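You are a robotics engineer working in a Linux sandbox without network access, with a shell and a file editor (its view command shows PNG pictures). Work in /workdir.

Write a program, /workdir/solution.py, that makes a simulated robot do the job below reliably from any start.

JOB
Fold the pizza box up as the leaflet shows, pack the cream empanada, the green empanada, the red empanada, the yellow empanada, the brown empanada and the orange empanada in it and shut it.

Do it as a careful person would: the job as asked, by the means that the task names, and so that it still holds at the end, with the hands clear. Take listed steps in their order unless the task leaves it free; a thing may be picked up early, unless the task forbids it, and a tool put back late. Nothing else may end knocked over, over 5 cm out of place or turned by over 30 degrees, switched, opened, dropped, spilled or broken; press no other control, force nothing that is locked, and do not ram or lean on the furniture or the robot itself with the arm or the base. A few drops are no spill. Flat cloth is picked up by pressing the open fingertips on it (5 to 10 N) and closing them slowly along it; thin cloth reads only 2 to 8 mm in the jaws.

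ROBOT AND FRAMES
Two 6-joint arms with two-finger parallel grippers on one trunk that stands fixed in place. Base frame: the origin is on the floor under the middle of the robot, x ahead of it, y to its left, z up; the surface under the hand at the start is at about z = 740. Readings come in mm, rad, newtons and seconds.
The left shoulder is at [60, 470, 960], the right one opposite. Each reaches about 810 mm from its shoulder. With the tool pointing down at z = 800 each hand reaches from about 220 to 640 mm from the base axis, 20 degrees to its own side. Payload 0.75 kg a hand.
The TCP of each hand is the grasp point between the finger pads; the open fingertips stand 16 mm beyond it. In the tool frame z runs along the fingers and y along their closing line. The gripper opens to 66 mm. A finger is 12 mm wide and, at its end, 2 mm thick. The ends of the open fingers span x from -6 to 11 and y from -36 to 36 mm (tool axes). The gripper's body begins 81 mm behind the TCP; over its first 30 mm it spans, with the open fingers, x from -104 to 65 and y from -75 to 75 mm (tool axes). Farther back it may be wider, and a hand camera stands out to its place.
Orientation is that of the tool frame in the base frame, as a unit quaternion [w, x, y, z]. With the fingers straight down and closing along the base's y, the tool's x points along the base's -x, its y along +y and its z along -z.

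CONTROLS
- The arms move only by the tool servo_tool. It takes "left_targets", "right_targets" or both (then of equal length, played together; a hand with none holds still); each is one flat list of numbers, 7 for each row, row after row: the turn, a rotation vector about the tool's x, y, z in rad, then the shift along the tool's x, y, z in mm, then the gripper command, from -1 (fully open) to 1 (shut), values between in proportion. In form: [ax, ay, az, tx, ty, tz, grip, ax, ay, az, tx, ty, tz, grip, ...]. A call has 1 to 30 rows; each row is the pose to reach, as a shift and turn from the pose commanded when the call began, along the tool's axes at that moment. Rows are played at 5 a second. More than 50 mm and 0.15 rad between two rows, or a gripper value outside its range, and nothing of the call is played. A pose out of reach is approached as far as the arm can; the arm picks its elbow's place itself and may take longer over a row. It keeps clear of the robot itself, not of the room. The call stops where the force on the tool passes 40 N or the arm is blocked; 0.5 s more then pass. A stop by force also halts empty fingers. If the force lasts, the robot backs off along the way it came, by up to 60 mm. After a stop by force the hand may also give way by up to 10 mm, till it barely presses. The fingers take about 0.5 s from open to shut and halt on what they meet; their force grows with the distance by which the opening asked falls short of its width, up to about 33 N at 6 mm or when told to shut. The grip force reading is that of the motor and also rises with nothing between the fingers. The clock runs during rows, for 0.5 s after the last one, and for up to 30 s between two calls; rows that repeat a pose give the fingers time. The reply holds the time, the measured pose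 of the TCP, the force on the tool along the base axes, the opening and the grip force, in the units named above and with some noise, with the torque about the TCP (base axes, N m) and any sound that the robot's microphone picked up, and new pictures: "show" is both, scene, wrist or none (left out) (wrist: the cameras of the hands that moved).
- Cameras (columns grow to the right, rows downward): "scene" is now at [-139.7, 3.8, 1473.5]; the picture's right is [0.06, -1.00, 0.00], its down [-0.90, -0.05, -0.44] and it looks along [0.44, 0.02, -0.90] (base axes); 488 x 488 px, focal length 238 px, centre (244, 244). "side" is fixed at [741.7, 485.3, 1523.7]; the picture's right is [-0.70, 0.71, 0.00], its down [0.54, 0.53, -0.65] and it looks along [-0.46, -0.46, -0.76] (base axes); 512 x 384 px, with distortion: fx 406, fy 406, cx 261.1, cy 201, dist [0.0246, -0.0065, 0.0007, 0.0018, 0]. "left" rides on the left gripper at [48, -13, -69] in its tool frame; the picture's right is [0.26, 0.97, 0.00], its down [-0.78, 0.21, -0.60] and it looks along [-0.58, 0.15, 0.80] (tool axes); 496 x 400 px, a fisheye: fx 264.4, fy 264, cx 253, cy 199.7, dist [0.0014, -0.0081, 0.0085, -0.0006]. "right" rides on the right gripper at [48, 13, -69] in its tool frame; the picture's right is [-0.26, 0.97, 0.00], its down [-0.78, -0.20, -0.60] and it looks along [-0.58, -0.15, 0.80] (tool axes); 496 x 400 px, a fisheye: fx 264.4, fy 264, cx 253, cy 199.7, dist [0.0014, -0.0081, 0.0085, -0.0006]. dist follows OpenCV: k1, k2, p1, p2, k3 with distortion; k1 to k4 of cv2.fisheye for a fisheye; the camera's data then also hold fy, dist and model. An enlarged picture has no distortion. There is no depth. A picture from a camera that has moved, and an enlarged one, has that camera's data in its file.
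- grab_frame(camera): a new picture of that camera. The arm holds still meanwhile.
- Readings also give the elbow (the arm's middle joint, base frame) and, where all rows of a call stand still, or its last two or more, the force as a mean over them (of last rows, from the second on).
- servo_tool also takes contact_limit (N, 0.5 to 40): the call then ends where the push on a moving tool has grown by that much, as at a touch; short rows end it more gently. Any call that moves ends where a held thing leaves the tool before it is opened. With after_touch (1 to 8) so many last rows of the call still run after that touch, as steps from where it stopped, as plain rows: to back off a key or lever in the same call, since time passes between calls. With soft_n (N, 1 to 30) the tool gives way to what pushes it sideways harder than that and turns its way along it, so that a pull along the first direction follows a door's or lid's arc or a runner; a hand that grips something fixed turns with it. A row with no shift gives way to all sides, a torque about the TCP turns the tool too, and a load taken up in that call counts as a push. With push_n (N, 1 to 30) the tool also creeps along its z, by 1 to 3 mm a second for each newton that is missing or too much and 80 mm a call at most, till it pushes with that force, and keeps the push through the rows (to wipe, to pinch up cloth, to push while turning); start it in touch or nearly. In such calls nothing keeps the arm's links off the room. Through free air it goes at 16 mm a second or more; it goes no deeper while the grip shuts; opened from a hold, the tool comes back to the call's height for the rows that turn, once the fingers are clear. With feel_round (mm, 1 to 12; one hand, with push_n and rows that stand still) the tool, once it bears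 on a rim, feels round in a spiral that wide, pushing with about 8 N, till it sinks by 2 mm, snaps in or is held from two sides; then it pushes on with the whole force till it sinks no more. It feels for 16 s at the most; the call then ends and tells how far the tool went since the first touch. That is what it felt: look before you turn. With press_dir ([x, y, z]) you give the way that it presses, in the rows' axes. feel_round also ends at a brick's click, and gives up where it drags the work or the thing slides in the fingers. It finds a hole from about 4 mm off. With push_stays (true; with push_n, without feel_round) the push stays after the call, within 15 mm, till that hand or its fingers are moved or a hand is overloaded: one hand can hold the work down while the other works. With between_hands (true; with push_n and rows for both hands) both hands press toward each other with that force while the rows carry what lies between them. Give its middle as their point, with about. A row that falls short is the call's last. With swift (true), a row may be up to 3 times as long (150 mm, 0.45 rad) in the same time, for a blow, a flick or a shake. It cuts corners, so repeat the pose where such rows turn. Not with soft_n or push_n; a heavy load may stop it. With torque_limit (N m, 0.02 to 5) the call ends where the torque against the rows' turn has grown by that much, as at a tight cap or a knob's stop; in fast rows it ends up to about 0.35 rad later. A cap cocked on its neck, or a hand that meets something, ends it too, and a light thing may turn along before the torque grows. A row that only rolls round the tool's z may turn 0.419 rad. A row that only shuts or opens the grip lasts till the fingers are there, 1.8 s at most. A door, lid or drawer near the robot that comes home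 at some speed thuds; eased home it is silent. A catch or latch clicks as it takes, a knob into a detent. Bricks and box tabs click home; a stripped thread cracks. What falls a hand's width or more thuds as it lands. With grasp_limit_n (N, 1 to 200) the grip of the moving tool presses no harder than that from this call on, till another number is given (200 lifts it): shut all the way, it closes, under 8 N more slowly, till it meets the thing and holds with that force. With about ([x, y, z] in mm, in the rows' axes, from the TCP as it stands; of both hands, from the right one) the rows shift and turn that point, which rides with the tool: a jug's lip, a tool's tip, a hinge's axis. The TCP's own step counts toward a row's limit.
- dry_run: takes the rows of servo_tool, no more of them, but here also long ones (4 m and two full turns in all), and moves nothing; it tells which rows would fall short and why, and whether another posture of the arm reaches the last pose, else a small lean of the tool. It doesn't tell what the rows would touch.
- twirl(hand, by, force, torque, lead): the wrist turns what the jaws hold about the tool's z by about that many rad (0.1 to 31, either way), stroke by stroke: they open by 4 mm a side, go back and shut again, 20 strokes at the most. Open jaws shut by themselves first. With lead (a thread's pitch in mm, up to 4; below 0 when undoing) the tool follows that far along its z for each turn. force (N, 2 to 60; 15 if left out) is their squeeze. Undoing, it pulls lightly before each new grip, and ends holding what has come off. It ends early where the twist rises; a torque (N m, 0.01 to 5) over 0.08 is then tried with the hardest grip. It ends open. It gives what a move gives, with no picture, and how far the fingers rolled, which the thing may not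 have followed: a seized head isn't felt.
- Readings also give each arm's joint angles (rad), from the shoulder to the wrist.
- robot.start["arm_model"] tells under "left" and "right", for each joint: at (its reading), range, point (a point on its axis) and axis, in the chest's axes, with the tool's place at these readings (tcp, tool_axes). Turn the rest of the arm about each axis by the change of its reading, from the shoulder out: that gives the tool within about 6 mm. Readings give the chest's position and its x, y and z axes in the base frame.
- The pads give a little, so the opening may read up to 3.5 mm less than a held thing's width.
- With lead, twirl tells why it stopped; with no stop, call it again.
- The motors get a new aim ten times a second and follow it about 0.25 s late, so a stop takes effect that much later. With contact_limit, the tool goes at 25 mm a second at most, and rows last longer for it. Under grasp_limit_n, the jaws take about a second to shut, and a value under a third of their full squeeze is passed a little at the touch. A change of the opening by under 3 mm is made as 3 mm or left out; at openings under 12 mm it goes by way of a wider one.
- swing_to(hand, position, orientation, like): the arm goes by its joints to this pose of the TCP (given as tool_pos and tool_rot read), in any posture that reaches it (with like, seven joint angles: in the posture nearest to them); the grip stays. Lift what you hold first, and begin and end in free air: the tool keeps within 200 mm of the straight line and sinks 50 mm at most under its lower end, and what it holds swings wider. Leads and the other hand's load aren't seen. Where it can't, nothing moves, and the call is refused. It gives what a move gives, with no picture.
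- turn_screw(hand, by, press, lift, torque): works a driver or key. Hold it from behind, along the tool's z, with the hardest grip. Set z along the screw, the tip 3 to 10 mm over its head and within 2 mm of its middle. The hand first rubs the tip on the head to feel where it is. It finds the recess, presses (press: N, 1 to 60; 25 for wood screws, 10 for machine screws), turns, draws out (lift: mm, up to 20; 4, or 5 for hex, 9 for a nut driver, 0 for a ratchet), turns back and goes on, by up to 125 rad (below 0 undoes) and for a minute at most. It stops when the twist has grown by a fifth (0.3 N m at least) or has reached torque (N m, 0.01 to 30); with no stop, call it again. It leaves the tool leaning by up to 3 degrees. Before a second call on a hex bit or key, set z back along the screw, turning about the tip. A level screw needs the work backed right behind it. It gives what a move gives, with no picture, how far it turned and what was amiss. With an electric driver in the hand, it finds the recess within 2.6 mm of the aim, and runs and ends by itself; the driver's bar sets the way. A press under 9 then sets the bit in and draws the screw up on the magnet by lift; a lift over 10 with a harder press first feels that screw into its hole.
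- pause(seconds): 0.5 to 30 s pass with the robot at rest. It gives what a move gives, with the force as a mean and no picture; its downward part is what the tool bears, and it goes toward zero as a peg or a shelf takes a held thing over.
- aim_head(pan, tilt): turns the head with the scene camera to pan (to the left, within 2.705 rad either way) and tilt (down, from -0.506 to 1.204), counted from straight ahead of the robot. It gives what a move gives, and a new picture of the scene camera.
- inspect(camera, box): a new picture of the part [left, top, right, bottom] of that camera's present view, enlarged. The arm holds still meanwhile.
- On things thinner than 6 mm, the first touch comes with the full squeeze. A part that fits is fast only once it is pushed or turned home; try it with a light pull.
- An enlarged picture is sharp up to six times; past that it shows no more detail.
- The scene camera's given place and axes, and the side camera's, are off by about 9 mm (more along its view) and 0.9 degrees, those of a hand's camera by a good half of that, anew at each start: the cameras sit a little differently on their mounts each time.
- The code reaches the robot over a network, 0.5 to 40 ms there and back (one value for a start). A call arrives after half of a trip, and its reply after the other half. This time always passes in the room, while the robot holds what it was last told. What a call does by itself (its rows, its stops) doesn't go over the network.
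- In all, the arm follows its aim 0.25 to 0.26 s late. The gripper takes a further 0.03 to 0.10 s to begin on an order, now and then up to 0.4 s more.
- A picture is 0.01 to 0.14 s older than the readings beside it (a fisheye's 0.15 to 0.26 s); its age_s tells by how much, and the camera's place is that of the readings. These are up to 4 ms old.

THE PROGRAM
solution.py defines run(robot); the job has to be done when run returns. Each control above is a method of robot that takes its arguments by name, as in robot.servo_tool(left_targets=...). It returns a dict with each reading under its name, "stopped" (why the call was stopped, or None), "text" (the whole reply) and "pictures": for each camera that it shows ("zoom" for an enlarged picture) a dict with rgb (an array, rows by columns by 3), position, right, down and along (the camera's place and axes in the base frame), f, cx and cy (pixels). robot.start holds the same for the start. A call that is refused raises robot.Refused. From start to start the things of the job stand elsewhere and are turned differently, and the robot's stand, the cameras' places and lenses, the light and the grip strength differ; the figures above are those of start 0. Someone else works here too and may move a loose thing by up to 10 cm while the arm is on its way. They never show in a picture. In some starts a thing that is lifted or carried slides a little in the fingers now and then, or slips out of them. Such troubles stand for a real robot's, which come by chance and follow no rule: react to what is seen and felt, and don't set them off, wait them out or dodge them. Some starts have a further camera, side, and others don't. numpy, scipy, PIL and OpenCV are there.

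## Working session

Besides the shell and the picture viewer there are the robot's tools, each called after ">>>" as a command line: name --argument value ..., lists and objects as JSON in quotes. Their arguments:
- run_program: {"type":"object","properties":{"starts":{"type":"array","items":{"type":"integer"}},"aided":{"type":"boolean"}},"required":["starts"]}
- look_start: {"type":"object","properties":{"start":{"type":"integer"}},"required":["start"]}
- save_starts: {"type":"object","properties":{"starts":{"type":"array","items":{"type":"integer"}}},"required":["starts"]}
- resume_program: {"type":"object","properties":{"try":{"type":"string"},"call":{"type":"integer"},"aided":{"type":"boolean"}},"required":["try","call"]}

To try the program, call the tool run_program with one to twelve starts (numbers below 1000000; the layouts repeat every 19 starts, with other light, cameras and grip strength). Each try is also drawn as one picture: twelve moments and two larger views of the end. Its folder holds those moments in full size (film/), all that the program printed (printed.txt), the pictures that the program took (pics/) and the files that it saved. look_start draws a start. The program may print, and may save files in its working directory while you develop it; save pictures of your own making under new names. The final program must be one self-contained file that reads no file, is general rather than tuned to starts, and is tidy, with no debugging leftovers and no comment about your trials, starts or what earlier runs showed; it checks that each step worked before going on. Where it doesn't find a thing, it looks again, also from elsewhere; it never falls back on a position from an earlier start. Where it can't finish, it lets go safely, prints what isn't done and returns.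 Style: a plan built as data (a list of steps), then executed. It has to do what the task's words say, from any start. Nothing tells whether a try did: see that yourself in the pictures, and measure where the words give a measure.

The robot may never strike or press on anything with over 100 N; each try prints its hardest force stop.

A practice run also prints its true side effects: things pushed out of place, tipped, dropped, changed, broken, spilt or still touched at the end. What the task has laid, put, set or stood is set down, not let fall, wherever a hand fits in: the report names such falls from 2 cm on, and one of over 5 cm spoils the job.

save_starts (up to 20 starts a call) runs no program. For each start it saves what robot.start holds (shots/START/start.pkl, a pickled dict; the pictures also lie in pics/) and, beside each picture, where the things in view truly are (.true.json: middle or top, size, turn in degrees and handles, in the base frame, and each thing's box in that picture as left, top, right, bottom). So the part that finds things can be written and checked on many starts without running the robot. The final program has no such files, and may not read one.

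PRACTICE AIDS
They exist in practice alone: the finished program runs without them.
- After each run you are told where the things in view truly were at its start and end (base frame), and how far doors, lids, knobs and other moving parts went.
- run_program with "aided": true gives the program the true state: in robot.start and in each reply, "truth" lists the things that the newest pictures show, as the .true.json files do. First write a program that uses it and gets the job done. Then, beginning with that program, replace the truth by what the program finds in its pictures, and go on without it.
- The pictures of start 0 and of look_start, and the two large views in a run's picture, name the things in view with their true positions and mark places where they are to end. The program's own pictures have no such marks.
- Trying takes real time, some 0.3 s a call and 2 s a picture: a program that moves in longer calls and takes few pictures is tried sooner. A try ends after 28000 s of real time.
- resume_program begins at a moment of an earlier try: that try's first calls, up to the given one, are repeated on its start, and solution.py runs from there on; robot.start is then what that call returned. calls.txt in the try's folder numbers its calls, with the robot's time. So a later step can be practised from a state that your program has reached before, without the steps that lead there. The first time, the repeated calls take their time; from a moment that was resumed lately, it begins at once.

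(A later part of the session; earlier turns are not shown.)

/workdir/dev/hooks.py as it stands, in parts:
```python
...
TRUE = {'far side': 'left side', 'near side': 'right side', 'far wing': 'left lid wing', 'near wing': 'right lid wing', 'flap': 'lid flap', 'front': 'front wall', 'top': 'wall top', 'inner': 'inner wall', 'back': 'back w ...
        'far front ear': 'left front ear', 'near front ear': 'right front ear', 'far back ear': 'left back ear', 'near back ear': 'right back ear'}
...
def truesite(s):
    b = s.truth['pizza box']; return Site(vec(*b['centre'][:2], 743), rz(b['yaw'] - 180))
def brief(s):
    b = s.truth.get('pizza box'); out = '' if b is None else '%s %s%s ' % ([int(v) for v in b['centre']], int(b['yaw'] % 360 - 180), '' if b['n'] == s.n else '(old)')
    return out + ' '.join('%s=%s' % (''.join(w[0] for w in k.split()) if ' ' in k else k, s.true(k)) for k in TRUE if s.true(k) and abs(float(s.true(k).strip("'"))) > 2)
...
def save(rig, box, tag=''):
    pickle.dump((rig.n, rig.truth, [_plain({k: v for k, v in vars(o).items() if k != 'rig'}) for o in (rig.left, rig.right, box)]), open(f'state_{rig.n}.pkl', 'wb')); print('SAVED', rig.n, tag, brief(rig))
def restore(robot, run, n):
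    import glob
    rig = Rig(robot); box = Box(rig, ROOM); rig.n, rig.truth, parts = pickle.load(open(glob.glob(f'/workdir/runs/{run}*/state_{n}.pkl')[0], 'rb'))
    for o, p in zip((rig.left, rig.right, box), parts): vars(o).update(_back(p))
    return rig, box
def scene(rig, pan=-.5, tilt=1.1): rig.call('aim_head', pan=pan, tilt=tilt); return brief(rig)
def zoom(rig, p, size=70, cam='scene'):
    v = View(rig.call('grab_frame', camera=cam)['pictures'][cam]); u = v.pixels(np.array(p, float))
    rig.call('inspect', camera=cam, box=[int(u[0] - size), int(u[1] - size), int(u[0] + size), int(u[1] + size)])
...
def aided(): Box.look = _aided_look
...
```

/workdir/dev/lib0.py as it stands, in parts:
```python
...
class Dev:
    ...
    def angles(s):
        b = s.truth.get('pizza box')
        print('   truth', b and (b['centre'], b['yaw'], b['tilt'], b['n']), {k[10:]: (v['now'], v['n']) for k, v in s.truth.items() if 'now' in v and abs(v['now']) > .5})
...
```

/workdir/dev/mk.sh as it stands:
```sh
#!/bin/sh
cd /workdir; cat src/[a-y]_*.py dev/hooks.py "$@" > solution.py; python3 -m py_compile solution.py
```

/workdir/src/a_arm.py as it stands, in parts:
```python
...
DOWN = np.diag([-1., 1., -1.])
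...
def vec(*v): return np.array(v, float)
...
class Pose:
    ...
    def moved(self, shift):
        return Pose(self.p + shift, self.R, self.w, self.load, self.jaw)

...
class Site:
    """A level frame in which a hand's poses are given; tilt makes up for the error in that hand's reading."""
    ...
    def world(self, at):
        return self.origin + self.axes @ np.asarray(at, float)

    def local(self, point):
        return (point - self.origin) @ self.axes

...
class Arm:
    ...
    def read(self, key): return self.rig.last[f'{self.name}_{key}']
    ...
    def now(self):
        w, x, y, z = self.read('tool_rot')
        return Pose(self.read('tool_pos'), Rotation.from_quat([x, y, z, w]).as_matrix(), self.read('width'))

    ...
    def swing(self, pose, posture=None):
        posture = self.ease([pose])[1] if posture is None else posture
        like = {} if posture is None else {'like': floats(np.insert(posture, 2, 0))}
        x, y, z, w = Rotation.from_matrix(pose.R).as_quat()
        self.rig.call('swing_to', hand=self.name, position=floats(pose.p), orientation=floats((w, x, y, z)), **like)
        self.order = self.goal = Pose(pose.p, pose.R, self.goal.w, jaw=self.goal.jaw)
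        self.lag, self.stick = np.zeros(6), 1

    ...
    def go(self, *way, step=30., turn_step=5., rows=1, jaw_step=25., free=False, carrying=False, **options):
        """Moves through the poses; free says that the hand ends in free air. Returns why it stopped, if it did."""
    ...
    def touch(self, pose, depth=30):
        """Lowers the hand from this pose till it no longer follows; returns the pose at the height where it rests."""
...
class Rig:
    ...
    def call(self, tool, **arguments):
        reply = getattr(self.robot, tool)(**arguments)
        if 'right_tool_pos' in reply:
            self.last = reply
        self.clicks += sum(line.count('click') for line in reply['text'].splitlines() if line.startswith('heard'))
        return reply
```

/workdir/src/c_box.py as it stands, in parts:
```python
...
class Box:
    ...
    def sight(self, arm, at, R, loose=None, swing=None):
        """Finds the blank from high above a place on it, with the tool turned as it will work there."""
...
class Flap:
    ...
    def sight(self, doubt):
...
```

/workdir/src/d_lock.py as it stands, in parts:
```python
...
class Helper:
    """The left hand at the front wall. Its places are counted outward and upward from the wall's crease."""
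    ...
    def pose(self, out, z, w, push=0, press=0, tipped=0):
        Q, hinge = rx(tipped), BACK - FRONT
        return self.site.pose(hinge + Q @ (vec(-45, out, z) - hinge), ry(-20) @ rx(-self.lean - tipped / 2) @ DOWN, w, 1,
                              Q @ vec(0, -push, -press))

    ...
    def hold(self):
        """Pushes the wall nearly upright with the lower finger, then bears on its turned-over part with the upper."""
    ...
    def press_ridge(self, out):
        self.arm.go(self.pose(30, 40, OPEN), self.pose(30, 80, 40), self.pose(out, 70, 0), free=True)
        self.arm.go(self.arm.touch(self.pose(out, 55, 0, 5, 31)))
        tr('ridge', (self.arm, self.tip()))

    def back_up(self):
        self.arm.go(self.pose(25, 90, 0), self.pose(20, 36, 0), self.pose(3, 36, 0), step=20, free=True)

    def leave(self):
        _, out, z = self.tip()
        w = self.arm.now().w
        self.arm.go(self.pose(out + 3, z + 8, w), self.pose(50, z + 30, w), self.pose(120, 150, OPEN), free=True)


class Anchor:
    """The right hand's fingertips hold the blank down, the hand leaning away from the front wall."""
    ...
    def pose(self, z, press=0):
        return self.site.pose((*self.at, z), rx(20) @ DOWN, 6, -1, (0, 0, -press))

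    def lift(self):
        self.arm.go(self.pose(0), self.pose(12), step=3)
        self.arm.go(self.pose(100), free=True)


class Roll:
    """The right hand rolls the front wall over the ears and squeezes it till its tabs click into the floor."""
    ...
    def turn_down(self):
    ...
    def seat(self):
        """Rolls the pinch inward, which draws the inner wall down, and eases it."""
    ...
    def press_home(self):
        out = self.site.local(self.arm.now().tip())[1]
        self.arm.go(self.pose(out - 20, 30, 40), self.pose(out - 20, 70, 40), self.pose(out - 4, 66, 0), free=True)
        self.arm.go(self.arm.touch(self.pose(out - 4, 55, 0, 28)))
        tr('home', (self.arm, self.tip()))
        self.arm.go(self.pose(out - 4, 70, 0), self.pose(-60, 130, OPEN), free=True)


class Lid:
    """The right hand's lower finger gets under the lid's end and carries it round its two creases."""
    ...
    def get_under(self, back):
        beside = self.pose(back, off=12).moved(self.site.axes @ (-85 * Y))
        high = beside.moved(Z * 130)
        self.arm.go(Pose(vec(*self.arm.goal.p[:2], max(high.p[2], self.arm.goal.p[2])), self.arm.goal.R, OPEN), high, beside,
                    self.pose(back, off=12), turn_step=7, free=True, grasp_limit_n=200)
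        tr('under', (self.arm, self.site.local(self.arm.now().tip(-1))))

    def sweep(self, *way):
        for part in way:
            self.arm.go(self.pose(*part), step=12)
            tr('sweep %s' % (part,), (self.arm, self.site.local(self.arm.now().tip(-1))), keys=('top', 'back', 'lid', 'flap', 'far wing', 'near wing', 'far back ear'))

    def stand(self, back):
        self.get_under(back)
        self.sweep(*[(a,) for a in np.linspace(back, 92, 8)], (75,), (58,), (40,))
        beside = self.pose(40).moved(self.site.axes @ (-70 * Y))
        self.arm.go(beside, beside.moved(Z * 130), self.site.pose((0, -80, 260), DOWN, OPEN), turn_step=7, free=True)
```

```bash
cd /workdir; cat src/d_lock.py; cat dev/hooks.py; cat dev/t11.py; cat dev/t8.py
```

```text
# ---------------------------------------------------------------- work for both hands

FRONT, BACK = vec(0, 106.6, 0), vec(0, -106.6, -CARD / 2)


class Helper:
    """The left hand at the front wall. Its places are counted outward and upward from the wall's crease."""

    def __init__(self, box):
        self.box, self.arm = box, box.rig.left
        self.site = box.site_for(self.arm).sub(FRONT)
        for self.lean in range(36, 60, 4):
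            if self.arm.ease([self.pose(-14, z, 0) for z in (25, 70)])[0] > .15:
                break
        R = rx(-self.lean - 8) @ DOWN
        box.sight(self.arm, (-40, 150), R, swing=self.arm.ease([self.site.pose((-40, 45, 170), R, OPEN)])[1])
        self.site = box.site.sub(FRONT)

    def pose(self, out, z, w, push=0, press=0, tipped=0):
        Q, hinge = rx(tipped), BACK - FRONT
        return self.site.pose(hinge + Q @ (vec(-45, out, z) - hinge), ry(-20) @ rx(-self.lean - tipped / 2) @ DOWN, w, 1,
                              Q @ vec(0, -push, -press))

    def tip(self):
        return self.site.local(self.arm.now().tip(1))

    def stand_wall(self, out, push):
        self.arm.go(self.pose(70, 90, OPEN), self.pose(70, 28, OPEN), free=True, grasp_limit_n=200)
        self.arm.go(self.pose(45, 26, OPEN), self.pose(out, 30, OPEN, push), step=5)
        tr('stand', (self.arm, self.tip()))

    def hold(self):
        """Pushes the wall nearly upright with the lower finger, then bears on its turned-over part with the upper."""
        out, w, z = 15, 38 / cosd(self.lean), 58 - 38 * sind(self.lean) / cosd(self.lean)
        self.stand_wall(out, 5)
        for press in (0, 4, 8, 8):
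            out += np.clip(3 + self.tip()[2] / 9 - self.tip()[1], -4, 6)
            self.arm.go(self.pose(out, z, w, 5 - press / 2, press), step=4, jaw_step=5, rows=2)
            tr('hold %.0f' % out, (self.arm, self.tip()))

    def tip_tray(self, angle):
        """Pushes the wall against the ears and swings the whole tray up about the back crease, and most of the way back."""
        self.stand_wall(2, 10)
        for a in (10, 20, 30, angle, 28, 15):
            self.arm.go(self.pose(0, 32, OPEN, 12, tipped=a), step=8)
            tr('tip %d' % a, (self.arm, self.tip()))
        self.arm.go(self.pose(60, 35, OPEN, tipped=12), step=8, free=True)

    def press_ridge(self, out):
        self.arm.go(self.pose(30, 40, OPEN), self.pose(30, 80, 40), self.pose(out, 70, 0), free=True)
        self.arm.go(self.arm.touch(self.pose(out, 55, 0, 5, 31)))
        tr('ridge', (self.arm, self.tip()))

    def back_up(self):
        self.arm.go(self.pose(25, 90, 0), self.pose(20, 36, 0), self.pose(3, 36, 0), step=20, free=True)

    def leave(self):
        _, out, z = self.tip()
        w = self.arm.now().w
        self.arm.go(self.pose(out + 3, z + 8, w), self.pose(50, z + 30, w), self.pose(120, 150, OPEN), free=True)


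class Anchor:
    """The right hand's fingertips hold the blank down, the hand leaning away from the front wall."""

    def __init__(self, box, at):
        self.arm, self.at = box.rig.right, at
        box.sight(self.arm, at, DOWN, swing=self.arm.ease([box.site.pose((*at, 170), DOWN, OPEN)])[1])
        self.site = box.site
        self.arm.go(self.pose(80), self.pose(20), free=True, grasp_limit_n=200)
        self.arm.go(self.arm.touch(self.pose(8, 24)))

    def pose(self, z, press=0):
        return self.site.pose((*self.at, z), rx(20) @ DOWN, 6, -1, (0, 0, -press))

    def lift(self):
        self.arm.go(self.pose(0), self.pose(12), step=3)
        self.arm.go(self.pose(100), free=True)


class Roll:
    """The right hand rolls the front wall over the ears and squeezes it till its tabs click into the floor."""

    def __init__(self, box, site):
        self.rig, self.arm, self.site = box.rig, box.rig.right, site.sub(FRONT)

    def pose(self, out, z, w, press=0, pull=0, lean=0, jaw=None):
        return self.site.pose((62, out, z), rx(lean) @ DOWN, w, -1, (0, pull, -press), jaw=jaw)

    def tip(self):
        return self.site.local(self.arm.now().tip(-1))

    def turn_down(self):
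        arm = self.arm
        arm.go(self.pose(-70, 90, 46), self.pose(-32, 72, 46), free=True, grasp_limit_n=200)
        arm.go(arm.touch(self.pose(-32, 62, 46, 8, 2)))
        for press, pull in ((18, 5), (25, 7), (27, 10), (27, 3), (27, 12), (27, 0), (27, 12), (27, 5)):
            z = self.tip()[2]
            if z < 40:
                break
            arm.go(self.pose(3 - np.sqrt(35 ** 2 - (55 - z) ** 2), z - 1, 44, press, pull), rows=4)
            tr('press', (arm, self.tip()))
        else:
            return False
        for jaw in (32, 24, 16, 8, 0):
            w = max(jaw, 9)
            arm.go(self.pose(3 - w, max(self.tip()[2] - 3, 12), w, 15, jaw=jaw), rows=3)
            tr('pinch', (arm, self.tip()))
        self.rig.call('pause', seconds=1.5)
        return 5 < arm.now().w < 14

    def seat(self):
        """Rolls the pinch inward, which draws the inner wall down, and eases it."""
        arm, clicks, (_, out, z) = self.arm, self.rig.clicks, self.tip()
        for lean in (7, 14, 20, 8):
            arm.go(self.pose(out, z - lean / 6, 9, 18, lean=lean, jaw=0), rows=3)
            tr('seat', (arm, self.tip()))
        arm.go(self.pose(out - 3, z - 3, 16, lean=4), rows=4)
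        tr('ease', (arm, self.tip()))
        return self.rig.clicks > clicks

    def press_home(self):
        out = self.site.local(self.arm.now().tip())[1]
        self.arm.go(self.pose(out - 20, 30, 40), self.pose(out - 20, 70, 40), self.pose(out - 4, 66, 0), free=True)
        self.arm.go(self.arm.touch(self.pose(out - 4, 55, 0, 28)))
        tr('home', (self.arm, self.tip()))
        self.arm.go(self.pose(out - 4, 70, 0), self.pose(-60, 130, OPEN), free=True)


class Lid:
    """The right hand's lower finger gets under the lid's end and carries it round its two creases."""

    def __init__(self, box, site):
        self.arm, self.site = box.rig.right, site

    def pose(self, back, lid=0, off=0, push=0, press=0):
        angle = back + lid
        lean = np.interp(angle, (8, 30, 90, 180), (45, 65, 65, 20))
        R, t = panel_frames({'back': back, 'lid': lid})['lid']
        corner, under = R @ vec(-20, -358, -CARD) + t, rx(-max(angle, 90 - lean))
        tip = corner + under @ vec(0, 30, -off)
        return self.site.pose((*tip[:2], max(tip[2], 6)), rx(lean) @ DOWN, OPEN, -1, R @ vec(0, push, press))

    def get_under(self, back):
        beside = self.pose(back, off=12).moved(self.site.axes @ (-85 * Y))
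        high = beside.moved(Z * 130)
        self.arm.go(Pose(vec(*self.arm.goal.p[:2], max(high.p[2], self.arm.goal.p[2])), self.arm.goal.R, OPEN), high, beside,
                    self.pose(back, off=12), turn_step=7, free=True, grasp_limit_n=200)
        tr('under', (self.arm, self.site.local(self.arm.now().tip(-1))))

    def sweep(self, *way):
        for part in way:
            self.arm.go(self.pose(*part), step=12)
            tr('sweep %s' % (part,), (self.arm, self.site.local(self.arm.now().tip(-1))), keys=('top', 'back', 'lid', 'flap', 'far wing', 'near wing', 'far back ear'))

    def stand(self, back):
        self.get_under(back)
        self.sweep(*[(a,) for a in np.linspace(back, 92, 8)], (75,), (58,), (40,))
        beside = self.pose(40).moved(self.site.axes @ (-70 * Y))
        self.arm.go(beside, beside.moved(Z * 130), self.site.pose((0, -80, 260), DOWN, OPEN), turn_step=7, free=True)

# ---- development hooks
import pickle, os, time
np.set_printoptions(precision=1, suppress=True, linewidth=190)
TRUE = {'far side': 'left side', 'near side': 'right side', 'far wing': 'left lid wing', 'near wing': 'right lid wing', 'flap': 'lid flap', 'front': 'front wall', 'top': 'wall top', 'inner': 'inner wall', 'back': 'back wall', 'lid': 'lid',
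        'far front ear': 'left front ear', 'near front ear': 'right front ear', 'far back ear': 'left back ear', 'near back ear': 'right back ear'}
_init, _call, _fit = Rig.__init__, Rig.call, fit_blank
def _note(s, r):
    s.n += 1
    if s.n:
        for l in r['text'].split('\n'):
            if not l.startswith(('time:', 'left_', 'right_', 'chest', 'head pan', 'right joints allow', 'left joints allow', 'stops so far', 'a new picture')) and 'right_tool_pos' in r and l.strip(): print(f'  [{s.n}]', l[:130])
    for t in r.get('truth') or []: s.truth[t['name']] = dict(t, n=s.n)
    if r.get('truth'): s.things = r['truth']
    return r
def _rig_init(s, robot):
    global RIG
    if 'arm_model' not in robot.start: robot.start['arm_model'] = pickle.load(open('/workdir/shots/0/start.pkl', 'rb'))['arm_model']
    RIG = s; s.n = -1; s.truth = {}; s.fits = []; _note(s, robot.start); _init(s, robot)
Rig.__init__ = _rig_init
Rig.call = lambda s, tool, **k: _note(s, _call(s, tool, **k))
def _true(s, name):
    t = s.truth.get('pizza box ' + TRUE[name]); return None if t is None else '%.0f%s' % (t['now'], '' if t['n'] == s.n else "'")
Rig.true = _true
def truesite(s):
    b = s.truth['pizza box']; return Site(vec(*b['centre'][:2], 743), rz(b['yaw'] - 180))
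def brief(s):
    b = s.truth.get('pizza box'); out = '' if b is None else '%s %s%s ' % ([int(v) for v in b['centre']], int(b['yaw'] % 360 - 180), '' if b['n'] == s.n else '(old)')
    return out + ' '.join('%s=%s' % (''.join(w[0] for w in k.split()) if ' ' in k else k, s.true(k)) for k in TRUE if s.true(k) and abs(float(s.true(k).strip("'"))) > 2)
def fit_blank(view, *a):
    r = _fit(view, *a); pickle.dump((view.camera, view.p, a, r, RIG.truth), open(f'fit_{RIG.n}.pkl', 'wb'))
    if r is None or r['match'].mean() < .38: print('  [%d] weak fit' % RIG.n, r and (len(r['seen']), round(r['match'].mean(), 2)))
    return r
def _plain(v):
    if isinstance(v, (Pose, Site)): return ('#', type(v).__name__, {k: _plain(x) for k, x in vars(v).items()})
    if isinstance(v, (list, tuple)): return type(v)(_plain(x) for x in v)
    if isinstance(v, dict): return {k: _plain(x) for k, x in v.items()}
    return v
def _back(v):
    if isinstance(v, tuple) and len(v) == 3 and isinstance(v[0], str) and v[0] == '#':
        o = object.__new__(globals()[v[1]]); vars(o).update(_back(v[2])); return o
    if isinstance(v, (list, tuple)): return type(v)(_back(x) for x in v)
    if isinstance(v, dict): return {k: _back(x) for k, x in v.items()}
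    return v
def save(rig, box, tag=''):
    pickle.dump((rig.n, rig.truth, [_plain({k: v for k, v in vars(o).items() if k != 'rig'}) for o in (rig.left, rig.right, box)]), open(f'state_{rig.n}.pkl', 'wb')); print('SAVED', rig.n, tag, brief(rig))
def restore(robot, run, n):
    import glob
    rig = Rig(robot); box = Box(rig, ROOM); rig.n, rig.truth, parts = pickle.load(open(glob.glob(f'/workdir/runs/{run}*/state_{n}.pkl')[0], 'rb'))
    for o, p in zip((rig.left, rig.right, box), parts): vars(o).update(_back(p))
    return rig, box
def scene(rig, pan=-.5, tilt=1.1): rig.call('aim_head', pan=pan, tilt=tilt); return brief(rig)
def zoom(rig, p, size=70, cam='scene'):
    v = View(rig.call('grab_frame', camera=cam)['pictures'][cam]); u = v.pixels(np.array(p, float))
    rig.call('inspect', camera=cam, box=[int(u[0] - size), int(u[1] - size), int(u[0] + size), int(u[1] + size)])
_look = Box.look
def _aided_look(s, arm, *a, **k):
    view = arm.view(); r = s.rig; s.prior = (dict(s.angles), s.site)
    if 'pizza box' in r.truth:
        t = truesite(r); last = getattr(s, 'lasttrue', None)
        if last is not None: s.site = Site(t.world(last.local(s.lastsite.origin)), t.axes @ last.axes.T @ s.lastsite.axes, s.site.tilt)
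        s.lasttrue = t
    def true_angles(): return {n: r.truth['pizza box ' + m]['now'] for n, m in TRUE.items() if 'pizza box ' + m in r.truth}
    s.angles.update(true_angles()); arm.view = lambda: view
    try: ok = _look(s, arm, *a, **k)
    finally: del arm.view
    s.angles.update(true_angles()); s.lastsite = s.site; return ok
def aided(): Box.look = _aided_look
def tr(tag, *arms, keys=('front','top','inner','far front ear','near front ear','far side','near side','back','lid')):
    r = RIG; r.call('grab_frame', camera='scene'); b = r.truth.get('pizza box')
    print('   ', r.n, tag, '|', ' '.join(str(r.true(k)) for k in keys), brief(r)[:19], b and b['tilt'], *['| %s w%.0f g%.0f F%s' % (np.round(v), a.now().w, a.grip(), np.round(a.force())) for a, v in arms])
def run(robot):
    aided(); rig,box=restore(robot,'090_start4',1213); a,l=rig.right,rig.left
    l.go(l.goal.moved(vec(0,60,60)),l.goal.moved(vec(0,150,200)),free=True)
    box.slide_to(380,-210,near=15); save(rig,box,'slid')
    an=Anchor(box,(-35,0)); h=Helper(box); h.hold(); an.lift(); box.rs,box.ls=an.site,h.site
    Lid(box,an.site).stand(box.angles['back']); save(rig,box,'stood')
    box.sight(a,(60,-20),DOWN); r=Roll(box,box.site); print(r.turn_down()); h.press_ridge(-11); print(r.seat()); r.press_home(); h.leave()
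    print(scene(rig)); zoom(rig,box.site.world((0,-50,60)),70); save(rig,box,'locked')
def begin(robot):
    rig=Rig(robot); box=Box(rig,truesite(rig)); a=rig.right
    for arm in (rig.left,a): arm.mount,q=mount_error(View(robot.start['pictures'][arm.name]),arm.now())
    rig.left.swing(ROOM.pose((330,400,1030),DOWN,66))
    box.sight(a,(0,0),DOWN,swing=a.ease([box.site.pose((0,0,150),DOWN,66)])[1]); print('twist',box.twists,box.site.origin,brief(rig))
    return rig,box
def run(robot):
    aided(); rig,box=begin(robot)
    for name,want,end in (('far side',72,143),('near side',72,143)):
        t=time.time()
        try:
            box.slide_to(405,-250,near=18); Flap(box,name).fold(want,end)
        except Stuck as e: print('STUCK',e)
        save(rig,box,name+' %.0fs'%(time.time()-t))
    box.slide_to(405,-240,near=18); save(rig,box,'slid')
    for names,at in ((('far front ear','far back ear'),(-45,185)),(('near back ear','near front ear'),(45,185))):
        box.hold(at); print('left',rig.left.now().tip(),rig.left.force())
        for name in names:
            try:
                e=Ear(box,name); print('ease',e.ease,e.roll); e.fold(75)
            except Stuck as e: print('STUCK',e)
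            save(rig,box,name); print('left',rig.left.now().tip(),rig.left.force())
        box.release()
    print(scene(rig)); save(rig,box,'end')
```

```bash
cd /workdir; ls runs | tail -15; ls runs/091_start4 | head -30; tail -30 runs/091_start4/calls.txt | cut -c1-150; cat runs/091_start4/printed.txt | tail -30; nproc; free -g; df -h /workdir
```

```text
077_start4
078_start4
079_start4
080_start4
081_start4
082_start4
083_start4
084_start4
085_start4
086_start4
087_start4
088_start4
089_start4
090_start4
091_start4
calls.txt
film
film.png
fit_1218.pkl
fit_1223.pkl
fit_1227.pkl
fit_1232.pkl
fit_1236.pkl
fit_1241.pkl
fit_1245.pkl
fit_1250.pkl
fit_1254.pkl
fit_1259.pkl
fit_1263.pkl
fit_1268.pkl
fit_1272.pkl
fit_1277.pkl
fit_1281.pkl
fit_1286.pkl
fit_1290.pkl
fit_1295.pkl
fit_1299.pkl
fit_1304.pkl
pics
printed.txt
solution.py
1275 1615.1 s servo_tool
1276 1616.2 s pause
1277 1616.2 s grab_frame
1278 1618.0 s swing_to
1279 1618.7 s servo_tool
1280 1619.8 s pause
1281 1619.8 s grab_frame
1282 1621.6 s servo_tool
1283 1625.1 s servo_tool
1284 1626.4 s servo_tool
1285 1627.5 s pause
1286 1627.5 s grab_frame
1287 1629.3 s swing_to
1288 1630.0 s servo_tool
1289 1631.1 s pause
1290 1631.1 s grab_frame
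1291 1633.0 s servo_tool
1292 1636.3 s servo_tool
1293 1637.6 s servo_tool
1294 1638.7 s pause
1295 1638.7 s grab_frame
1296 1640.4 s swing_to
1297 1641.2 s servo_tool
1298 1642.3 s pause
1299 1642.3 s grab_frame
1300 1644.1 s servo_tool
1301 1647.4 s servo_tool
1302 1648.7 s servo_tool
1303 1649.8 s pause
1304 1649.8 s grab_frame
Traceback (most recent call last):
  File "solution.py", line 982, in run
    box.slide_to(380,-210,near=15); save(rig,box,'slid')
    ~~~~~~~~~~~~^^^^^^^^^^^^^^^^^^
  File "solution.py", line 518, in slide_to
    raise Stuck('the blank could not be slid into reach')
<run_path>.Stuck: the blank could not be slid into reach
2
               total        used        free      shared  buff/cache   available
Mem:               3           0           3           0           0           3
Swap:              0           0           0
Filesystem      Size  Used Avail Use% Mounted on
/dev/vda        252G  2.0G   80G   3% /
```

View /workdir/start0/pics/000_scene.png

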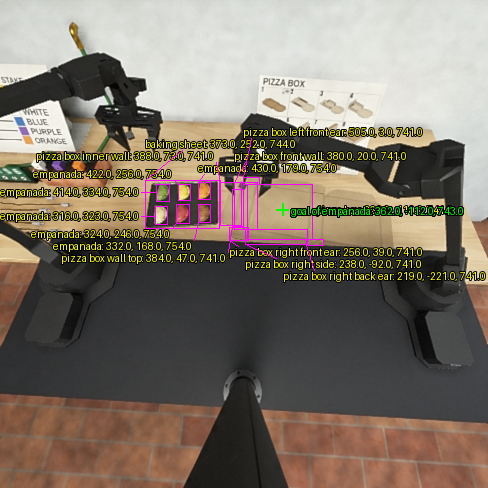

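```bash
cd /workdir; cat >> dev/hooks.py <<'EOF'
def resync(rig, box, n):
    rig.n = n
    for a in (rig.left, rig.right):
        j = a.goal.jaw; a.goal = a.now(); a.goal.jaw = j; a.lead = np.zeros(6); a.swing(a.goal)
    rig.call('grab_frame', camera='scene'); t = truesite(rig); box.site = Site(t.world(box.lasttrue.local(box.lastsite.origin)), t.axes @ box.lasttrue.axes.T @ box.lastsite.axes, box.site.tilt)
    box.lasttrue, box.lastsite = t, box.site
    box.angles.update({k: rig.truth['pizza box ' + m]['now'] for k, m in TRUE.items() if 'pizza box ' + m in rig.truth}); print('resync', brief(rig))
EOF
cat > dev/t11.py <<'EOF'
def run(robot):
    aided(); rig,box=restore(robot,'090_start4',1213); a,l=rig.right,rig.left
    a.goal.jaw=l.goal.jaw=66; resync(rig,box,1304); save(rig,box,'slid')
    an=Anchor(box,(-35,0)); h=Helper(box); h.hold(); an.lift(); box.rs,box.ls=an.site,h.site; box.hl=h.lean; save(rig,box,'held')
    Lid(box,an.site).stand(box.angles['back']); save(rig,box,'stood')
    box.sight(a,(60,-20),DOWN); r=Roll(box,box.site); print(r.turn_down()); h.press_ridge(-11); print(r.seat()); r.press_home(); h.leave()
    print(scene(rig)); zoom(rig,box.site.world((0,-50,60)),70); save(rig,box,'locked')
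EOF
sh dev/mk.sh dev/t11.py; cat dev/m.py
```

```text
#!/usr/bin/env python3
"""m.py RUN [cols] name name ... -> tmp/m.png montage"""
import sys,glob,os,numpy as np
from PIL import Image,ImageDraw
a=sys.argv[1:]
run=sorted(glob.glob(f'/workdir/runs/{a[0]}*'))[-1] if a[0]!='last' else sorted(glob.glob('/workdir/runs/*'))[-1]
cols=int(a[1]); S=int(a[2]); fs=[]
allp=sorted(glob.glob(f'{run}/pics/*.png'),key=lambda f:int(os.path.basename(f).split('_')[0]))
for n in a[3:]:
    if ':' in n:
        k,lo,hi=n.split(':'); fs+=[f for f in allp if k in os.path.basename(f)][int(lo) if lo else None:int(hi) if hi else None]; continue
    fs+=sorted(glob.glob(f'{run}/pics/{n}*.png')) or sorted(glob.glob(f'{run}/{n}'))
rows=(len(fs)+cols-1)//cols
M=Image.new('RGB',(cols*S,rows*S))
for i,f in enumerate(fs):
    im=Image.open(f).convert('RGB'); k=S/max(im.size); im=im.resize((int(im.width*k),int(im.height*k)),Image.LANCZOS)
    ImageDraw.Draw(im).text((3,3),os.path.basename(f)[:-4],fill=(255,0,255))
    M.paste(im,((i%cols)*S,(i//cols)*S))
M.save('/workdir/tmp/m.png'); print(run,len(fs))
```

>>> resume_program --try "091_start4" --call 1304 --aided true

```text
start 4: the program crashed; ended at 1715 s after 67 calls; force stops 0; side effects: pz box inner is still touched; picture: runs/092_start4/film.png
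truly, at the start (base frame, mm): pizza box middle [359.0, -200.0, 741.0], turned 179.0 degrees; empanada middle [427.0, 194.0, 754.0], turned -91.0 degrees; pizza box inside top [359.0, -201.0, 743.0], turned 179.0 degrees; empanada middle [436.0, 292.0, 754.0], turned -101.0 degrees; empanada middle [505.0, 187.0, 754.0], turned -98.0 degrees; empanada middle [514.0, 285.0, 754.0], turned -88.0 degrees; empanada middle [582.0, 179.0, 754.0], turned -90.0 degrees; empanada middle [592.0, 278.0, 754.0], turned -99.0 degrees; baking sheet middle [508.0, 236.0, 744.0], turned -95.0 degrees; pizza box front wall middle [360.0, -69.0, 741.0], turned to -0.0 degrees (shut 90.0, open 0.0); pizza box wall top middle [360.0, -42.0, 741.0], turned to 0.0 degrees (shut 90.0, open 0.0); pizza box inner wall middle [360.0, -15.0, 741.0], turned to 0.0 degrees (shut 90.0, open 0.0); pizza box right front ear middle [234.0, -66.0, 741.0], turned to -0.0 degrees (shut 90.0, open 0.0); pizza box left front ear middle [485.0, -69.0, 741.0], turned to -0.0 degrees (shut 90.0, open 0.0); pizza box right side middle [233.0, -199.0, 741.0], turned to 0.0 degrees (shut 90.0, open 0.0); pizza box left side middle [484.0, -201.0, 741.0], turned to 0.0 degrees (shut 90.0, open 0.0)
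truly, at the end (base frame, mm): pizza box middle [351.0, -208.0, 741.0], turned -174.0 degrees; empanada middle [427.0, 194.0, 754.0], turned -91.0 degrees; pizza box inside top [351.0, -209.0, 743.0], turned -174.0 degrees; empanada middle [436.0, 292.0, 754.0], turned -101.0 degrees; empanada middle [505.0, 187.0, 754.0], turned -98.0 degrees; empanada middle [514.0, 285.0, 754.0], turned -88.0 degrees; empanada middle [582.0, 179.0, 754.0], turned -90.0 degrees; empanada middle [592.0, 278.0, 754.0], turned -99.0 degrees; pizza box right front ear middle [267.0, -112.0, 768.0], turned to 89.0 degrees (shut 90.0, open 0.0); pizza box wall top middle [340.0, -100.0, 792.0], turned to 40.6 degrees (shut 90.0, open 0.0); pizza box inner wall middle [342.0, -121.0, 782.0], turned to 87.9 degrees (shut 90.0, open 0.0); pizza box front wall middle [340.0, -100.0, 766.0], turned to 85.3 degrees (shut 90.0, open 0.0); pizza box left side middle [454.0, -197.0, 766.0], turned to 85.8 degrees (shut 90.0, open 0.0); pizza box right side middle [248.0, -218.0, 766.0], turned to 85.8 degrees (shut 90.0, open 0.0); pizza box left back ear middle [439.0, -308.0, 767.0], turned to 77.0 degrees (shut 90.0, open 0.0); pizza box right back ear middle [285.0, -325.0, 767.0], turned to 76.0 degrees (shut 90.0, open 0.0)
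truly, parts that move: pizza box front wall turns from 90 (shut) to 0 (open) degrees: -0 at the start, -0 to 88.1 on the way, 85.3 at the end; pizza box wall top turns from 90 (shut) to 0 (open) degrees: 0 at the start, 0 to 45.4 on the way, 40.6 at the end; pizza box inner wall turns from 90 (shut) to 0 (open) degrees: 0 at the start, 0 to 90.5 on the way, 87.9 at the end; pizza box right front ear turns from 90 (shut) to 0 (open) degrees: -0 at the start, -0 to 107.6 on the way, 89 at the end; pizza box left front ear turns from 90 (shut) to 0 (open) degrees: -0 at the start, -0 to -0 on the way, -0 at the end; pizza box right side turns from 90 (shut) to 0 (open) degrees: 0 at the start, 0 to 85.8 on the way, 85.8 at the end; pizza box left side turns from 90 (shut) to 0 (open) degrees: 0 at the start, 0 to 85.8 on the way, 85.8 at the end; pizza box left back ear turns from 90 (shut) to 0 (open) degrees: 76.6 at the start, 76.3 to 77.1 on the way, 77 at the end
 top=34 inner=72 back=5' ffe=90' nfe=88 fbe=76 nbe=75
    1336 under | 84 36 72 90' 88 82' 82 5' -2 [350, -207, 741] 6  0 | [ -21. -345.    7.] w66 g0 F[ 2. -3. -2.]
    1338 sweep (np.float64(5.3),) | 36 5' -2 96 97' 95 76' [350, -207, 741] 6  0 | [ -21. -336.    6.] w66 g0 F[ 2. -4. -3.]
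    1340 sweep (np.float64(17.685714285714287),) | 36 5' 2 96 97' 95 76' [351, -207, 742] 6  0 | [ -21. -320.   56.] w66 g0 F[ 0.  0. -2.]
    1342 sweep (np.float64(30.071428571428573),) | 36 5' 5 96 97' 95 76' [351, -207, 744] 6  1 | [ -23. -297.  109.] w66 g0 F[-0.  0. -3.]
    1344 sweep (np.float64(42.457142857142856),) | 36 5' 9 96 97' 95 76' [351, -208, 746] 6  3 | [ -24. -271.  147.] w66 g0 F[ 3. -2. -2.]
    1346 sweep (np.float64(54.84285714285714),) | 36 5' 12 96 97' 95 76' [351, -208, 749] 6  4 | [ -24. -234.  179.] w66 g0 F[ 3. -4. -1.]
    1348 sweep (np.float64(67.22857142857143),) | 36 5' 13 96 97' 95 76' [351, -208, 751] 6  5 | [ -24. -193.  202.] w66 g0 F[ 4. -3.  0.]
    1350 sweep (np.float64(79.61428571428571),) | 36 5' 12 96 97' 95 76' [352, -208, 755] 7  7 | [ -25. -147.  215.] w66 g0 F[ 3. -2. -0.]
    1352 sweep (np.float64(92.0),) | 36 5' 12 96 97' 95 76' [352, -208, 757] 7  8 | [-26. -99. 219.] w66 g0 F[ 4. -1. -0.]
    1354 sweep (75,) | 36 5' 7 96 97' 95 76' [352, -208, 757] 7  8 | [ -24. -163.  211.] w66 g0 F[-4.  1.  0.]
    1356 sweep (58,) | 37 5' 4 96 97' 95 76' [351, -209, 753] 6  6 | [ -25. -222.  184.] w66 g0 F[-3.  2. -0.]
    1358 sweep (40,) | 37 5' 3 96 97' 95 76' [351, -207, 741] 6  0 | [ -25. -273.  140.] w66 g0 F[-2.  2. -0.]
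SAVED 1359 stood [351, -208, 741] 6 fs=83 ns=83 fw=97' nw=95' flap=96' front=82 top=37 inner=74 back=17 lid=3' ffe=90' nfe=88 fbe=76' nbe=76
Traceback (most recent call last):
  File "solution.py", line 991, in run
    box.sight(a,(60,-20),DOWN); r=Roll(box,box.site); print(r.turn_down()); h.press_ridge(-11); print(r.seat()); r.press_home(); h.leave()
                                                            ~~~~~~~~~~~^^
  File "solution.py", line 843, in turn_down
    arm.go(arm.touch(self.pose(-32, 62, 46, 8, 2)))
           ~~~~~~~~~^^^^^^^^^^^^^^^^^^^^^^^^^^^^^^
  File "solution.py", line 219, in touch
    raise Stuck('the fingers met nothing')
<run_path>.Stuck: the fingers met nothing
```

```bash
cd /workdir; head -20 runs/092_start4/printed.txt | cut -c1-200; ls runs/092_start4/pics | grep png | tr '\n' ' '; python dev/m.py 092 3 480 scene:4:5 scene:6:7 scene:10:11 scene:14:15 right:-1: left:-1:
```

```text
resync [353, -208, 741] 5 fs=84' ns=84' fw=97 nw=95 flap=96 front=85' top=40 inner=76' back=5 ffe=90' nfe=89' fbe=76 nbe=75
SAVED 1307 slid [353, -208, 741] 5 fs=84' ns=84' fw=97 nw=95 flap=96 front=85' top=40 inner=76' back=5 ffe=90' nfe=89' fbe=76 nbe=75
  [1321] weak fit (59, np.float64(0.37))
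    1324 stand | 84 36 65 90' 108 81 82 5 -2' [352, -209, 741] 5  0 | [-44.  10.  36.] w66 g1 F[-1.  8.  3.]
    1326 hold 12 | 88 35 65 90' 91 81 81 5 -2' [351, -210, 741] 6  0 | [-48.   6.  34.] w47 g0 F[ 2. -2. -0.]
    1328 hold 13 | 84 36 65 90' 88 81 81 5 -2' [351, -210, 741] 6  0 | [-50.  12.  27.] w47 g0 F[ 1. -3. -2.]
    1330 hold 9 | 84 35 68 90' 88 81 81 5 -2' [351, -210, 741] 6  0 | [-48.  12.  24.] w47 g1 F[-2.  5.  4.]
    1332 hold 5 | 84 34 70 90' 88 81 81 5 -2' [351, -210, 741] 6  0 | [-47.   9.  23.] w47 g1 F[-2.  5.  4.]
SAVED 1334 held [350, -210, 741] 5 fs=82 ns=82 fw=97' nw=95' flap=96' front=85 top=34 inner=72 back=5' ffe=90' nfe=88 fbe=76 nbe=75
    1336 under | 84 36 72 90' 88 82' 82 5' -2 [350, -207, 741] 6  0 | [ -21. -345.    7.] w66 g0 F[ 2. -3. -2.]
    1338 sweep (np.float64(5.3),) | 36 5' -2 96 97' 95 76' [350, -207, 741] 6  0 | [ -21. -336.    6.] w66 g0 F[ 2. -4. -3.]
    1340 sweep (np.float64(17.685714285714287),) | 36 5' 2 96 97' 95 76' [351, -207, 742] 6  0 | [ -21. -320.   56.] w66 g0 F[ 0.  0. -2.]
    1342 sweep (np.float64(30.071428571428573),) | 36 5' 5 96 97' 95 76' [351, -207, 744] 6  1 | [ -23. -297.  109.] w66 g0 F[-0.  0. -3.]
    1344 sweep (np.float64(42.457142857142856),) | 36 5' 9 96 97' 95 76' [351, -208, 746] 6  3 | [ -24. -271.  147.] w66 g0 F[ 3. -2. -2.]
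    1346 sweep (np.float64(54.84285714285714),) | 36 5' 12 96 97' 95 76' [351, -208, 749] 6  4 | [ -24. -234.  179.] w66 g0 F[ 3. -4. -1.]
    1348 sweep (np.float64(67.22857142857143),) | 36 5' 13 96 97' 95 76' [351, -208, 751] 6  5 | [ -24. -193.  202.] w66 g0 F[ 4. -3.  0.]
    1350 sweep (np.float64(79.61428571428571),) | 36 5' 12 96 97' 95 76' [352, -208, 755] 7  7 | [ -25. -147.  215.] w66 g0 F[ 3. -2. -0.]
    1352 sweep (np.float64(92.0),) | 36 5' 12 96 97' 95 76' [352, -208, 757] 7  8 | [-26. -99. 219.] w66 g0 F[ 4. -1. -0.]
    1354 sweep (75,) | 36 5' 7 96 97' 95 76' [352, -208, 757] 7  8 | [ -24. -163.  211.] w66 g0 F[-4.  1.  0.]
    1356 sweep (58,) | 37 5' 4 96 97' 95 76' [351, -209, 753] 6  6 | [ -25. -222.  184.] w66 g0 F[-3.  2. -0.]
1387_right.png 1390_scene.png 1394_right.png 1404_left.png 1407_scene.png 1409_scene.png 1411_scene.png 1413_scene.png 1415_scene.png 1419_scene.png 1421_scene.png 1423_scene.png 1425_scene.png 1427_scene.png 1429_scene.png 1431_scene.png 1433_scene.png 1435_scene.png 1437_scene.png 1439_scene.png 1441_scene.png 1445_right.png /workdir/runs/092_start4 6
```

View /workdir/runs/092_start4/film.png

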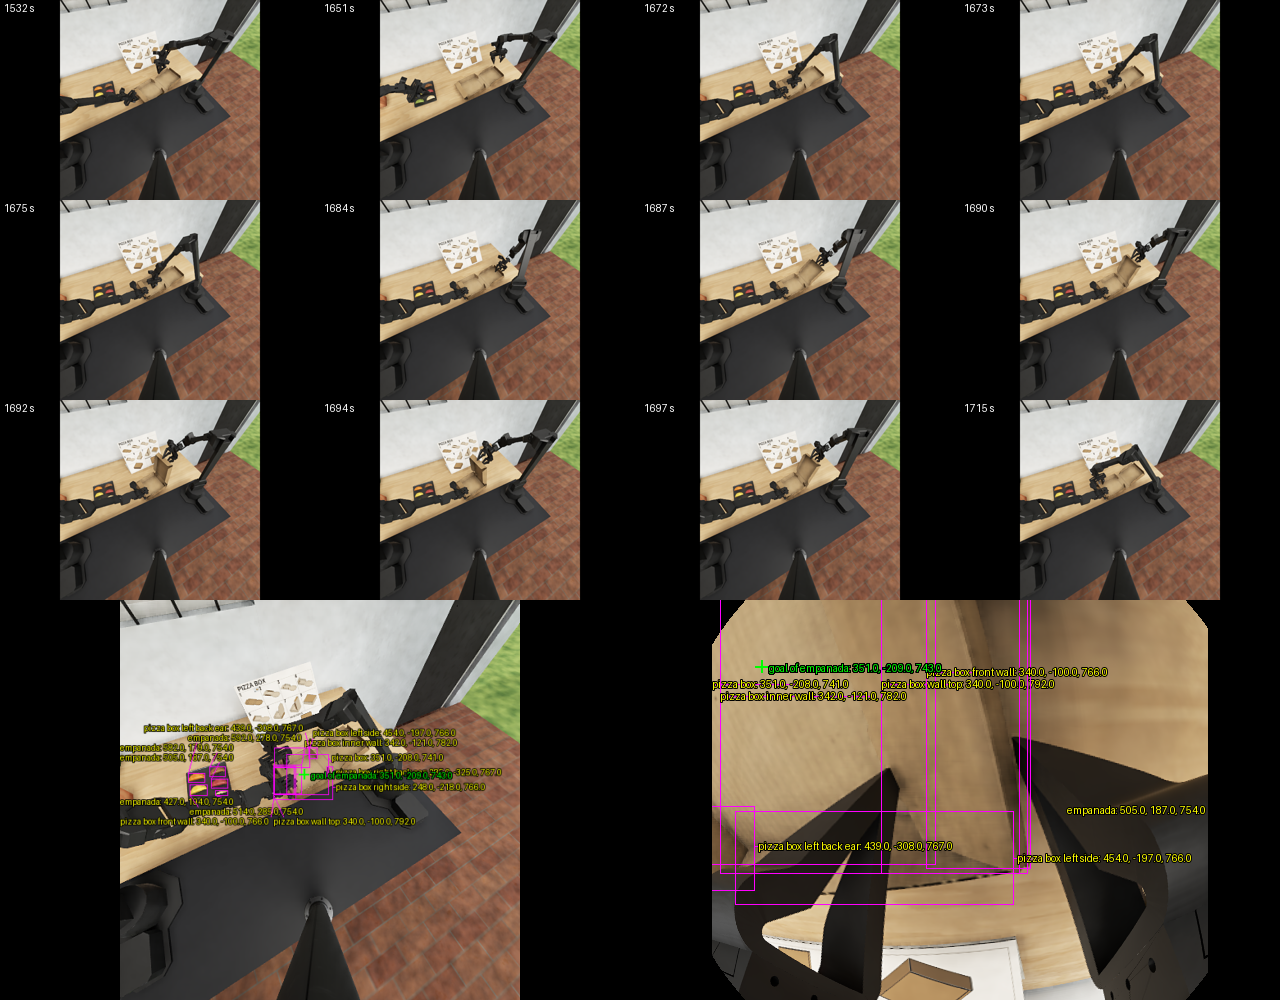

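```bash
cd /workdir; python - <<'EOF'
import re
s=open('src/d_lock.py').read()
s=s.replace("""        arm.go(arm.touch(self.pose(-32, 62, 46, 8, 2)))
""","""        arm.go(self.pose(-32, 52, 46, 8, 2), step=4)
""")
open('src/d_lock.py','w').write(s)
EOF
cat > dev/t12.py <<'EOF'
def run(robot):
    aided(); rig,box=restore(robot,'092_start4',1359); a,l=rig.right,rig.left
    h=object.__new__(Helper); h.box,h.arm,h.site,h.lean=box,l,box.ls,box.hl
    box.sight(a,(60,-20),DOWN); box.rs=box.site; r=Roll(box,box.site); print(r.turn_down()); h.press_ridge(-11); print(r.seat()); r.press_home(); h.leave()
    print(scene(rig)); zoom(rig,box.site.world((0,-50,60)),70); save(rig,box,'locked')
    h.back_up(); lid=Lid(box,box.rs); b=rig.truth['pizza box back wall']['now']; lid.get_under(b)
    lid.sweep(*[(x,) for x in np.linspace(b,88,5)],*[(90,x,0,4) for x in (10,25,40,55,65,75,80,85)]); save(rig,box,'swept')
    zoom(rig,box.site.world((0,0,60)),60)
    lid.sweep((90,90,0,0,8),(90,90,0,0,20)); zoom(rig,box.site.world((0,0,60)),60)
    a.go(a.goal.moved(Z*30),a.goal.moved(vec(0,-100,200)),free=True); print(scene(rig)); zoom(rig,box.site.world((0,0,60)),60)
EOF
sh dev/mk.sh dev/t12.py
```

```text
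(no output)
```

>>> resume_program --try "092_start4" --call 1359 --aided true

```text
start 4: the program ran to its end; ended at 1779 s after 91 calls; force stops 3, the hardest at 54 N; side effects: pz box inner is still touched; picture: runs/093_start4/film.png
truly, at the start (base frame, mm): pizza box middle [359.0, -200.0, 741.0], turned 179.0 degrees; empanada middle [427.0, 194.0, 754.0], turned -91.0 degrees; pizza box inside top [359.0, -201.0, 743.0], turned 179.0 degrees; empanada middle [436.0, 292.0, 754.0], turned -101.0 degrees; empanada middle [505.0, 187.0, 754.0], turned -98.0 degrees; empanada middle [514.0, 285.0, 754.0], turned -88.0 degrees; empanada middle [582.0, 179.0, 754.0], turned -90.0 degrees; empanada middle [592.0, 278.0, 754.0], turned -99.0 degrees; baking sheet middle [508.0, 236.0, 744.0], turned -95.0 degrees; pizza box front wall middle [360.0, -69.0, 741.0], turned to -0.0 degrees (shut 90.0, open 0.0); pizza box wall top middle [360.0, -42.0, 741.0], turned to 0.0 degrees (shut 90.0, open 0.0); pizza box inner wall middle [360.0, -15.0, 741.0], turned to 0.0 degrees (shut 90.0, open 0.0); pizza box right front ear middle [234.0, -66.0, 741.0], turned to -0.0 degrees (shut 90.0, open 0.0); pizza box left front ear middle [485.0, -69.0, 741.0], turned to -0.0 degrees (shut 90.0, open 0.0); pizza box right side middle [233.0, -199.0, 741.0], turned to 0.0 degrees (shut 90.0, open 0.0); pizza box left side middle [484.0, -201.0, 741.0], turned to 0.0 degrees (shut 90.0, open 0.0)
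truly, at the end (base frame, mm): pizza box middle [350.0, -234.0, 741.0], turned -176.0 degrees; empanada middle [427.0, 194.0, 754.0], turned -91.0 degrees; pizza box inside top [350.0, -235.0, 743.0], turned -176.0 degrees; empanada middle [436.0, 292.0, 754.0], turned -101.0 degrees; empanada middle [505.0, 187.0, 754.0], turned -98.0 degrees; empanada middle [514.0, 285.0, 754.0], turned -88.0 degrees; empanada middle [582.0, 179.0, 754.0], turned -90.0 degrees; empanada middle [592.0, 278.0, 754.0], turned -99.0 degrees; pizza box inner wall middle [341.0, -113.0, 787.0], turned to 81.6 degrees (shut 90.0, open 0.0); pizza box wall top middle [340.0, -91.0, 777.0], turned to 39.1 degrees (shut 90.0, open 0.0); pizza box right front ear middle [269.0, -133.0, 767.0], turned to 84.1 degrees (shut 90.0, open 0.0); pizza box front wall middle [341.0, -110.0, 758.0], turned to 41.8 degrees (shut 90.0, open 0.0); pizza box left front ear middle [416.0, -122.0, 767.0], turned to 83.9 degrees (shut 90.0, open 0.0); pizza box right side middle [248.0, -241.0, 766.0], turned to 86.9 degrees (shut 90.0, open 0.0); pizza box lid flap middle [360.0, -366.0, 977.0], turned to 96.6 degrees (shut 90.0, open 0.0); pizza box left side middle [453.0, -226.0, 766.0], turned to 87.0 degrees (shut 90.0, open 0.0)
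truly, parts that move: pizza box front wall turns from 90 (shut) to 0 (open) degrees: -0 at the start, -0 to 90.5 on the way, 41.8 at the end; pizza box wall top turns from 90 (shut) to 0 (open) degrees: 0 at the start, 0 to 71 on the way, 39.1 at the end; pizza box inner wall turns from 90 (shut) to 0 (open) degrees: 0 at the start, 0 to 119.3 on the way, 81.6 at the end; pizza box right front ear turns from 90 (shut) to 0 (open) degrees: -0 at the start, -0 to 107.6 on the way, 84.1 at the end; pizza box left front ear turns from 90 (shut) to 0 (open) degrees: -0 at the start, -0 to 83.9 on the way, 83.9 at the end; pizza box right side turns from 90 (shut) to 0 (open) degrees: 0 at the start, 0 to 91.4 on the way, 86.9 at the end; pizza box left side turns from 90 (shut) to 0 (open) degrees: 0 at the start, 0 to 88.2 on the way, 87 at the end; pizza box lid flap turns from 90 (shut) to 0 (open) degrees: 95.5 at the start, 95.5 to 115.2 on the way, 96.6 at the end
),) | 41 16' -1 96 97 95 77' [349, -231, 741] 4  0 | [ -21. -325.   46.] w66 g0 F[ 2. -2. -2.]
    1416 sweep (np.float64(33.775),) | 41 16' 2 96 97 95 77' [349, -232, 743] 4  1 | [ -18. -291.  119.] w66 g0 F[-0. -0. -3.]
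    1418 sweep (np.float64(51.849999999999994),) | 42 16' 4 96 97 95 77' [349, -233, 746] 4  3 | [ -19. -245.  168.] w66 g0 F[ 3. -3. -2.]
    1420 sweep (np.float64(69.925),) | 42 16' 6 96 97 95 77' [348, -235, 753] 3  6 | [ -21. -184.  205.] w66 g0 F[ 2. -3. -1.]
    1422 sweep (np.float64(88.0),) | 42 16' 8 97 97 95 77' [350, -236, 763] 4  11 | [ -20. -117.  217.] w66 g0 F[ 4. -2. -0.]
    1424 sweep (90, 10, 0, 4) | 42 16' 8 97 97 95 77' [350, -236, 763] 5  12 | [-21. -81. 211.] w66 g0 F[ 3. -1. -2.]
    1426 sweep (90, 25, 0, 4) | 42 16' 20 96 97 95 77' [350, -236, 764] 5  12 | [-18. -40. 197.] w66 g0 F[-3. -2.  0.]
    1428 sweep (90, 40, 0, 4) | 42 16' 38 96 97 95 77' [349, -237, 766] 4  13 | [-16.  -6. 172.] w66 g0 F[-2. -3. -0.]
    1430 sweep (90, 55, 0, 4) | 42 16' 56 96 97 95 77' [348, -236, 770] 4  16 | [-16.  25. 138.] w66 g0 F[-2. -3.  1.]
    1432 sweep (90, 65, 0, 4) | 42 16' 68 96 97 95 77' [348, -235, 773] 4  17 | [-14.  39. 113.] w66 g0 F[-4. -4.  2.]
    1434 sweep (90, 75, 0, 4) | 43 16' 76 96 97 95 77' [349, -235, 763] 5  11 | [-12.  48.  90.] w66 g0 F[-3. -7.  9.]
    1436 sweep (90, 80, 0, 4) | 40 16' 76 110 97 95 77' [349, -231, 776] 5  19 | [-11.  62.  92.] w65 g0 F[-8. -9. 26.]
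  [1437] stopped in row 2 (right hand): the force on the tool passed its limit at 44 N (the readings are from after the stop); the commande
    1438 sweep (90, 85, 0, 4) | 40 16' 77 113 97' 95 77' [349, -226, 787] 5  25 | [-10.  73.  93.] w66 g0 F[ 0. -0.  5.]
SAVED 1438 swept [349, -226, 787] 5 fs=84' ns=87 fw=97' nw=95 flap=113 front=63 top=40 inner=78 back=16' lid=77 ffe=90' nfe=100 fbe=77' nbe=76'
  [1441] stopped in row 5 (right hand): the force on the tool passed its limit at 51 N (the readings are from after the stop); the commande
    1442 sweep (90, 90, 0, 0, 8) | 36 16' 78 115 97' 95 77' [350, -223, 789] 4  27 | [-8. 77. 91.] w66 g0 F[-0. -2.  6.]
  [1443] stopped in row 4 (right hand): the force on the tool passed its limit at 54 N (the readings are from after the stop); the commande
    1444 sweep (90, 90, 0, 0, 20) | 35 16' 79 115 97' 95 77' [350, -223, 789] 4  27 | [-8. 77. 91.] w66 g0 F[-1. -1.  6.]
[350, -234, 741] 4 fs=87 ns=87 fw=97' nw=95' flap=97 front=42 top=39 inner=82 back=16' lid=79' ffe=90' nfe=84 fbe=77' nbe=84
```

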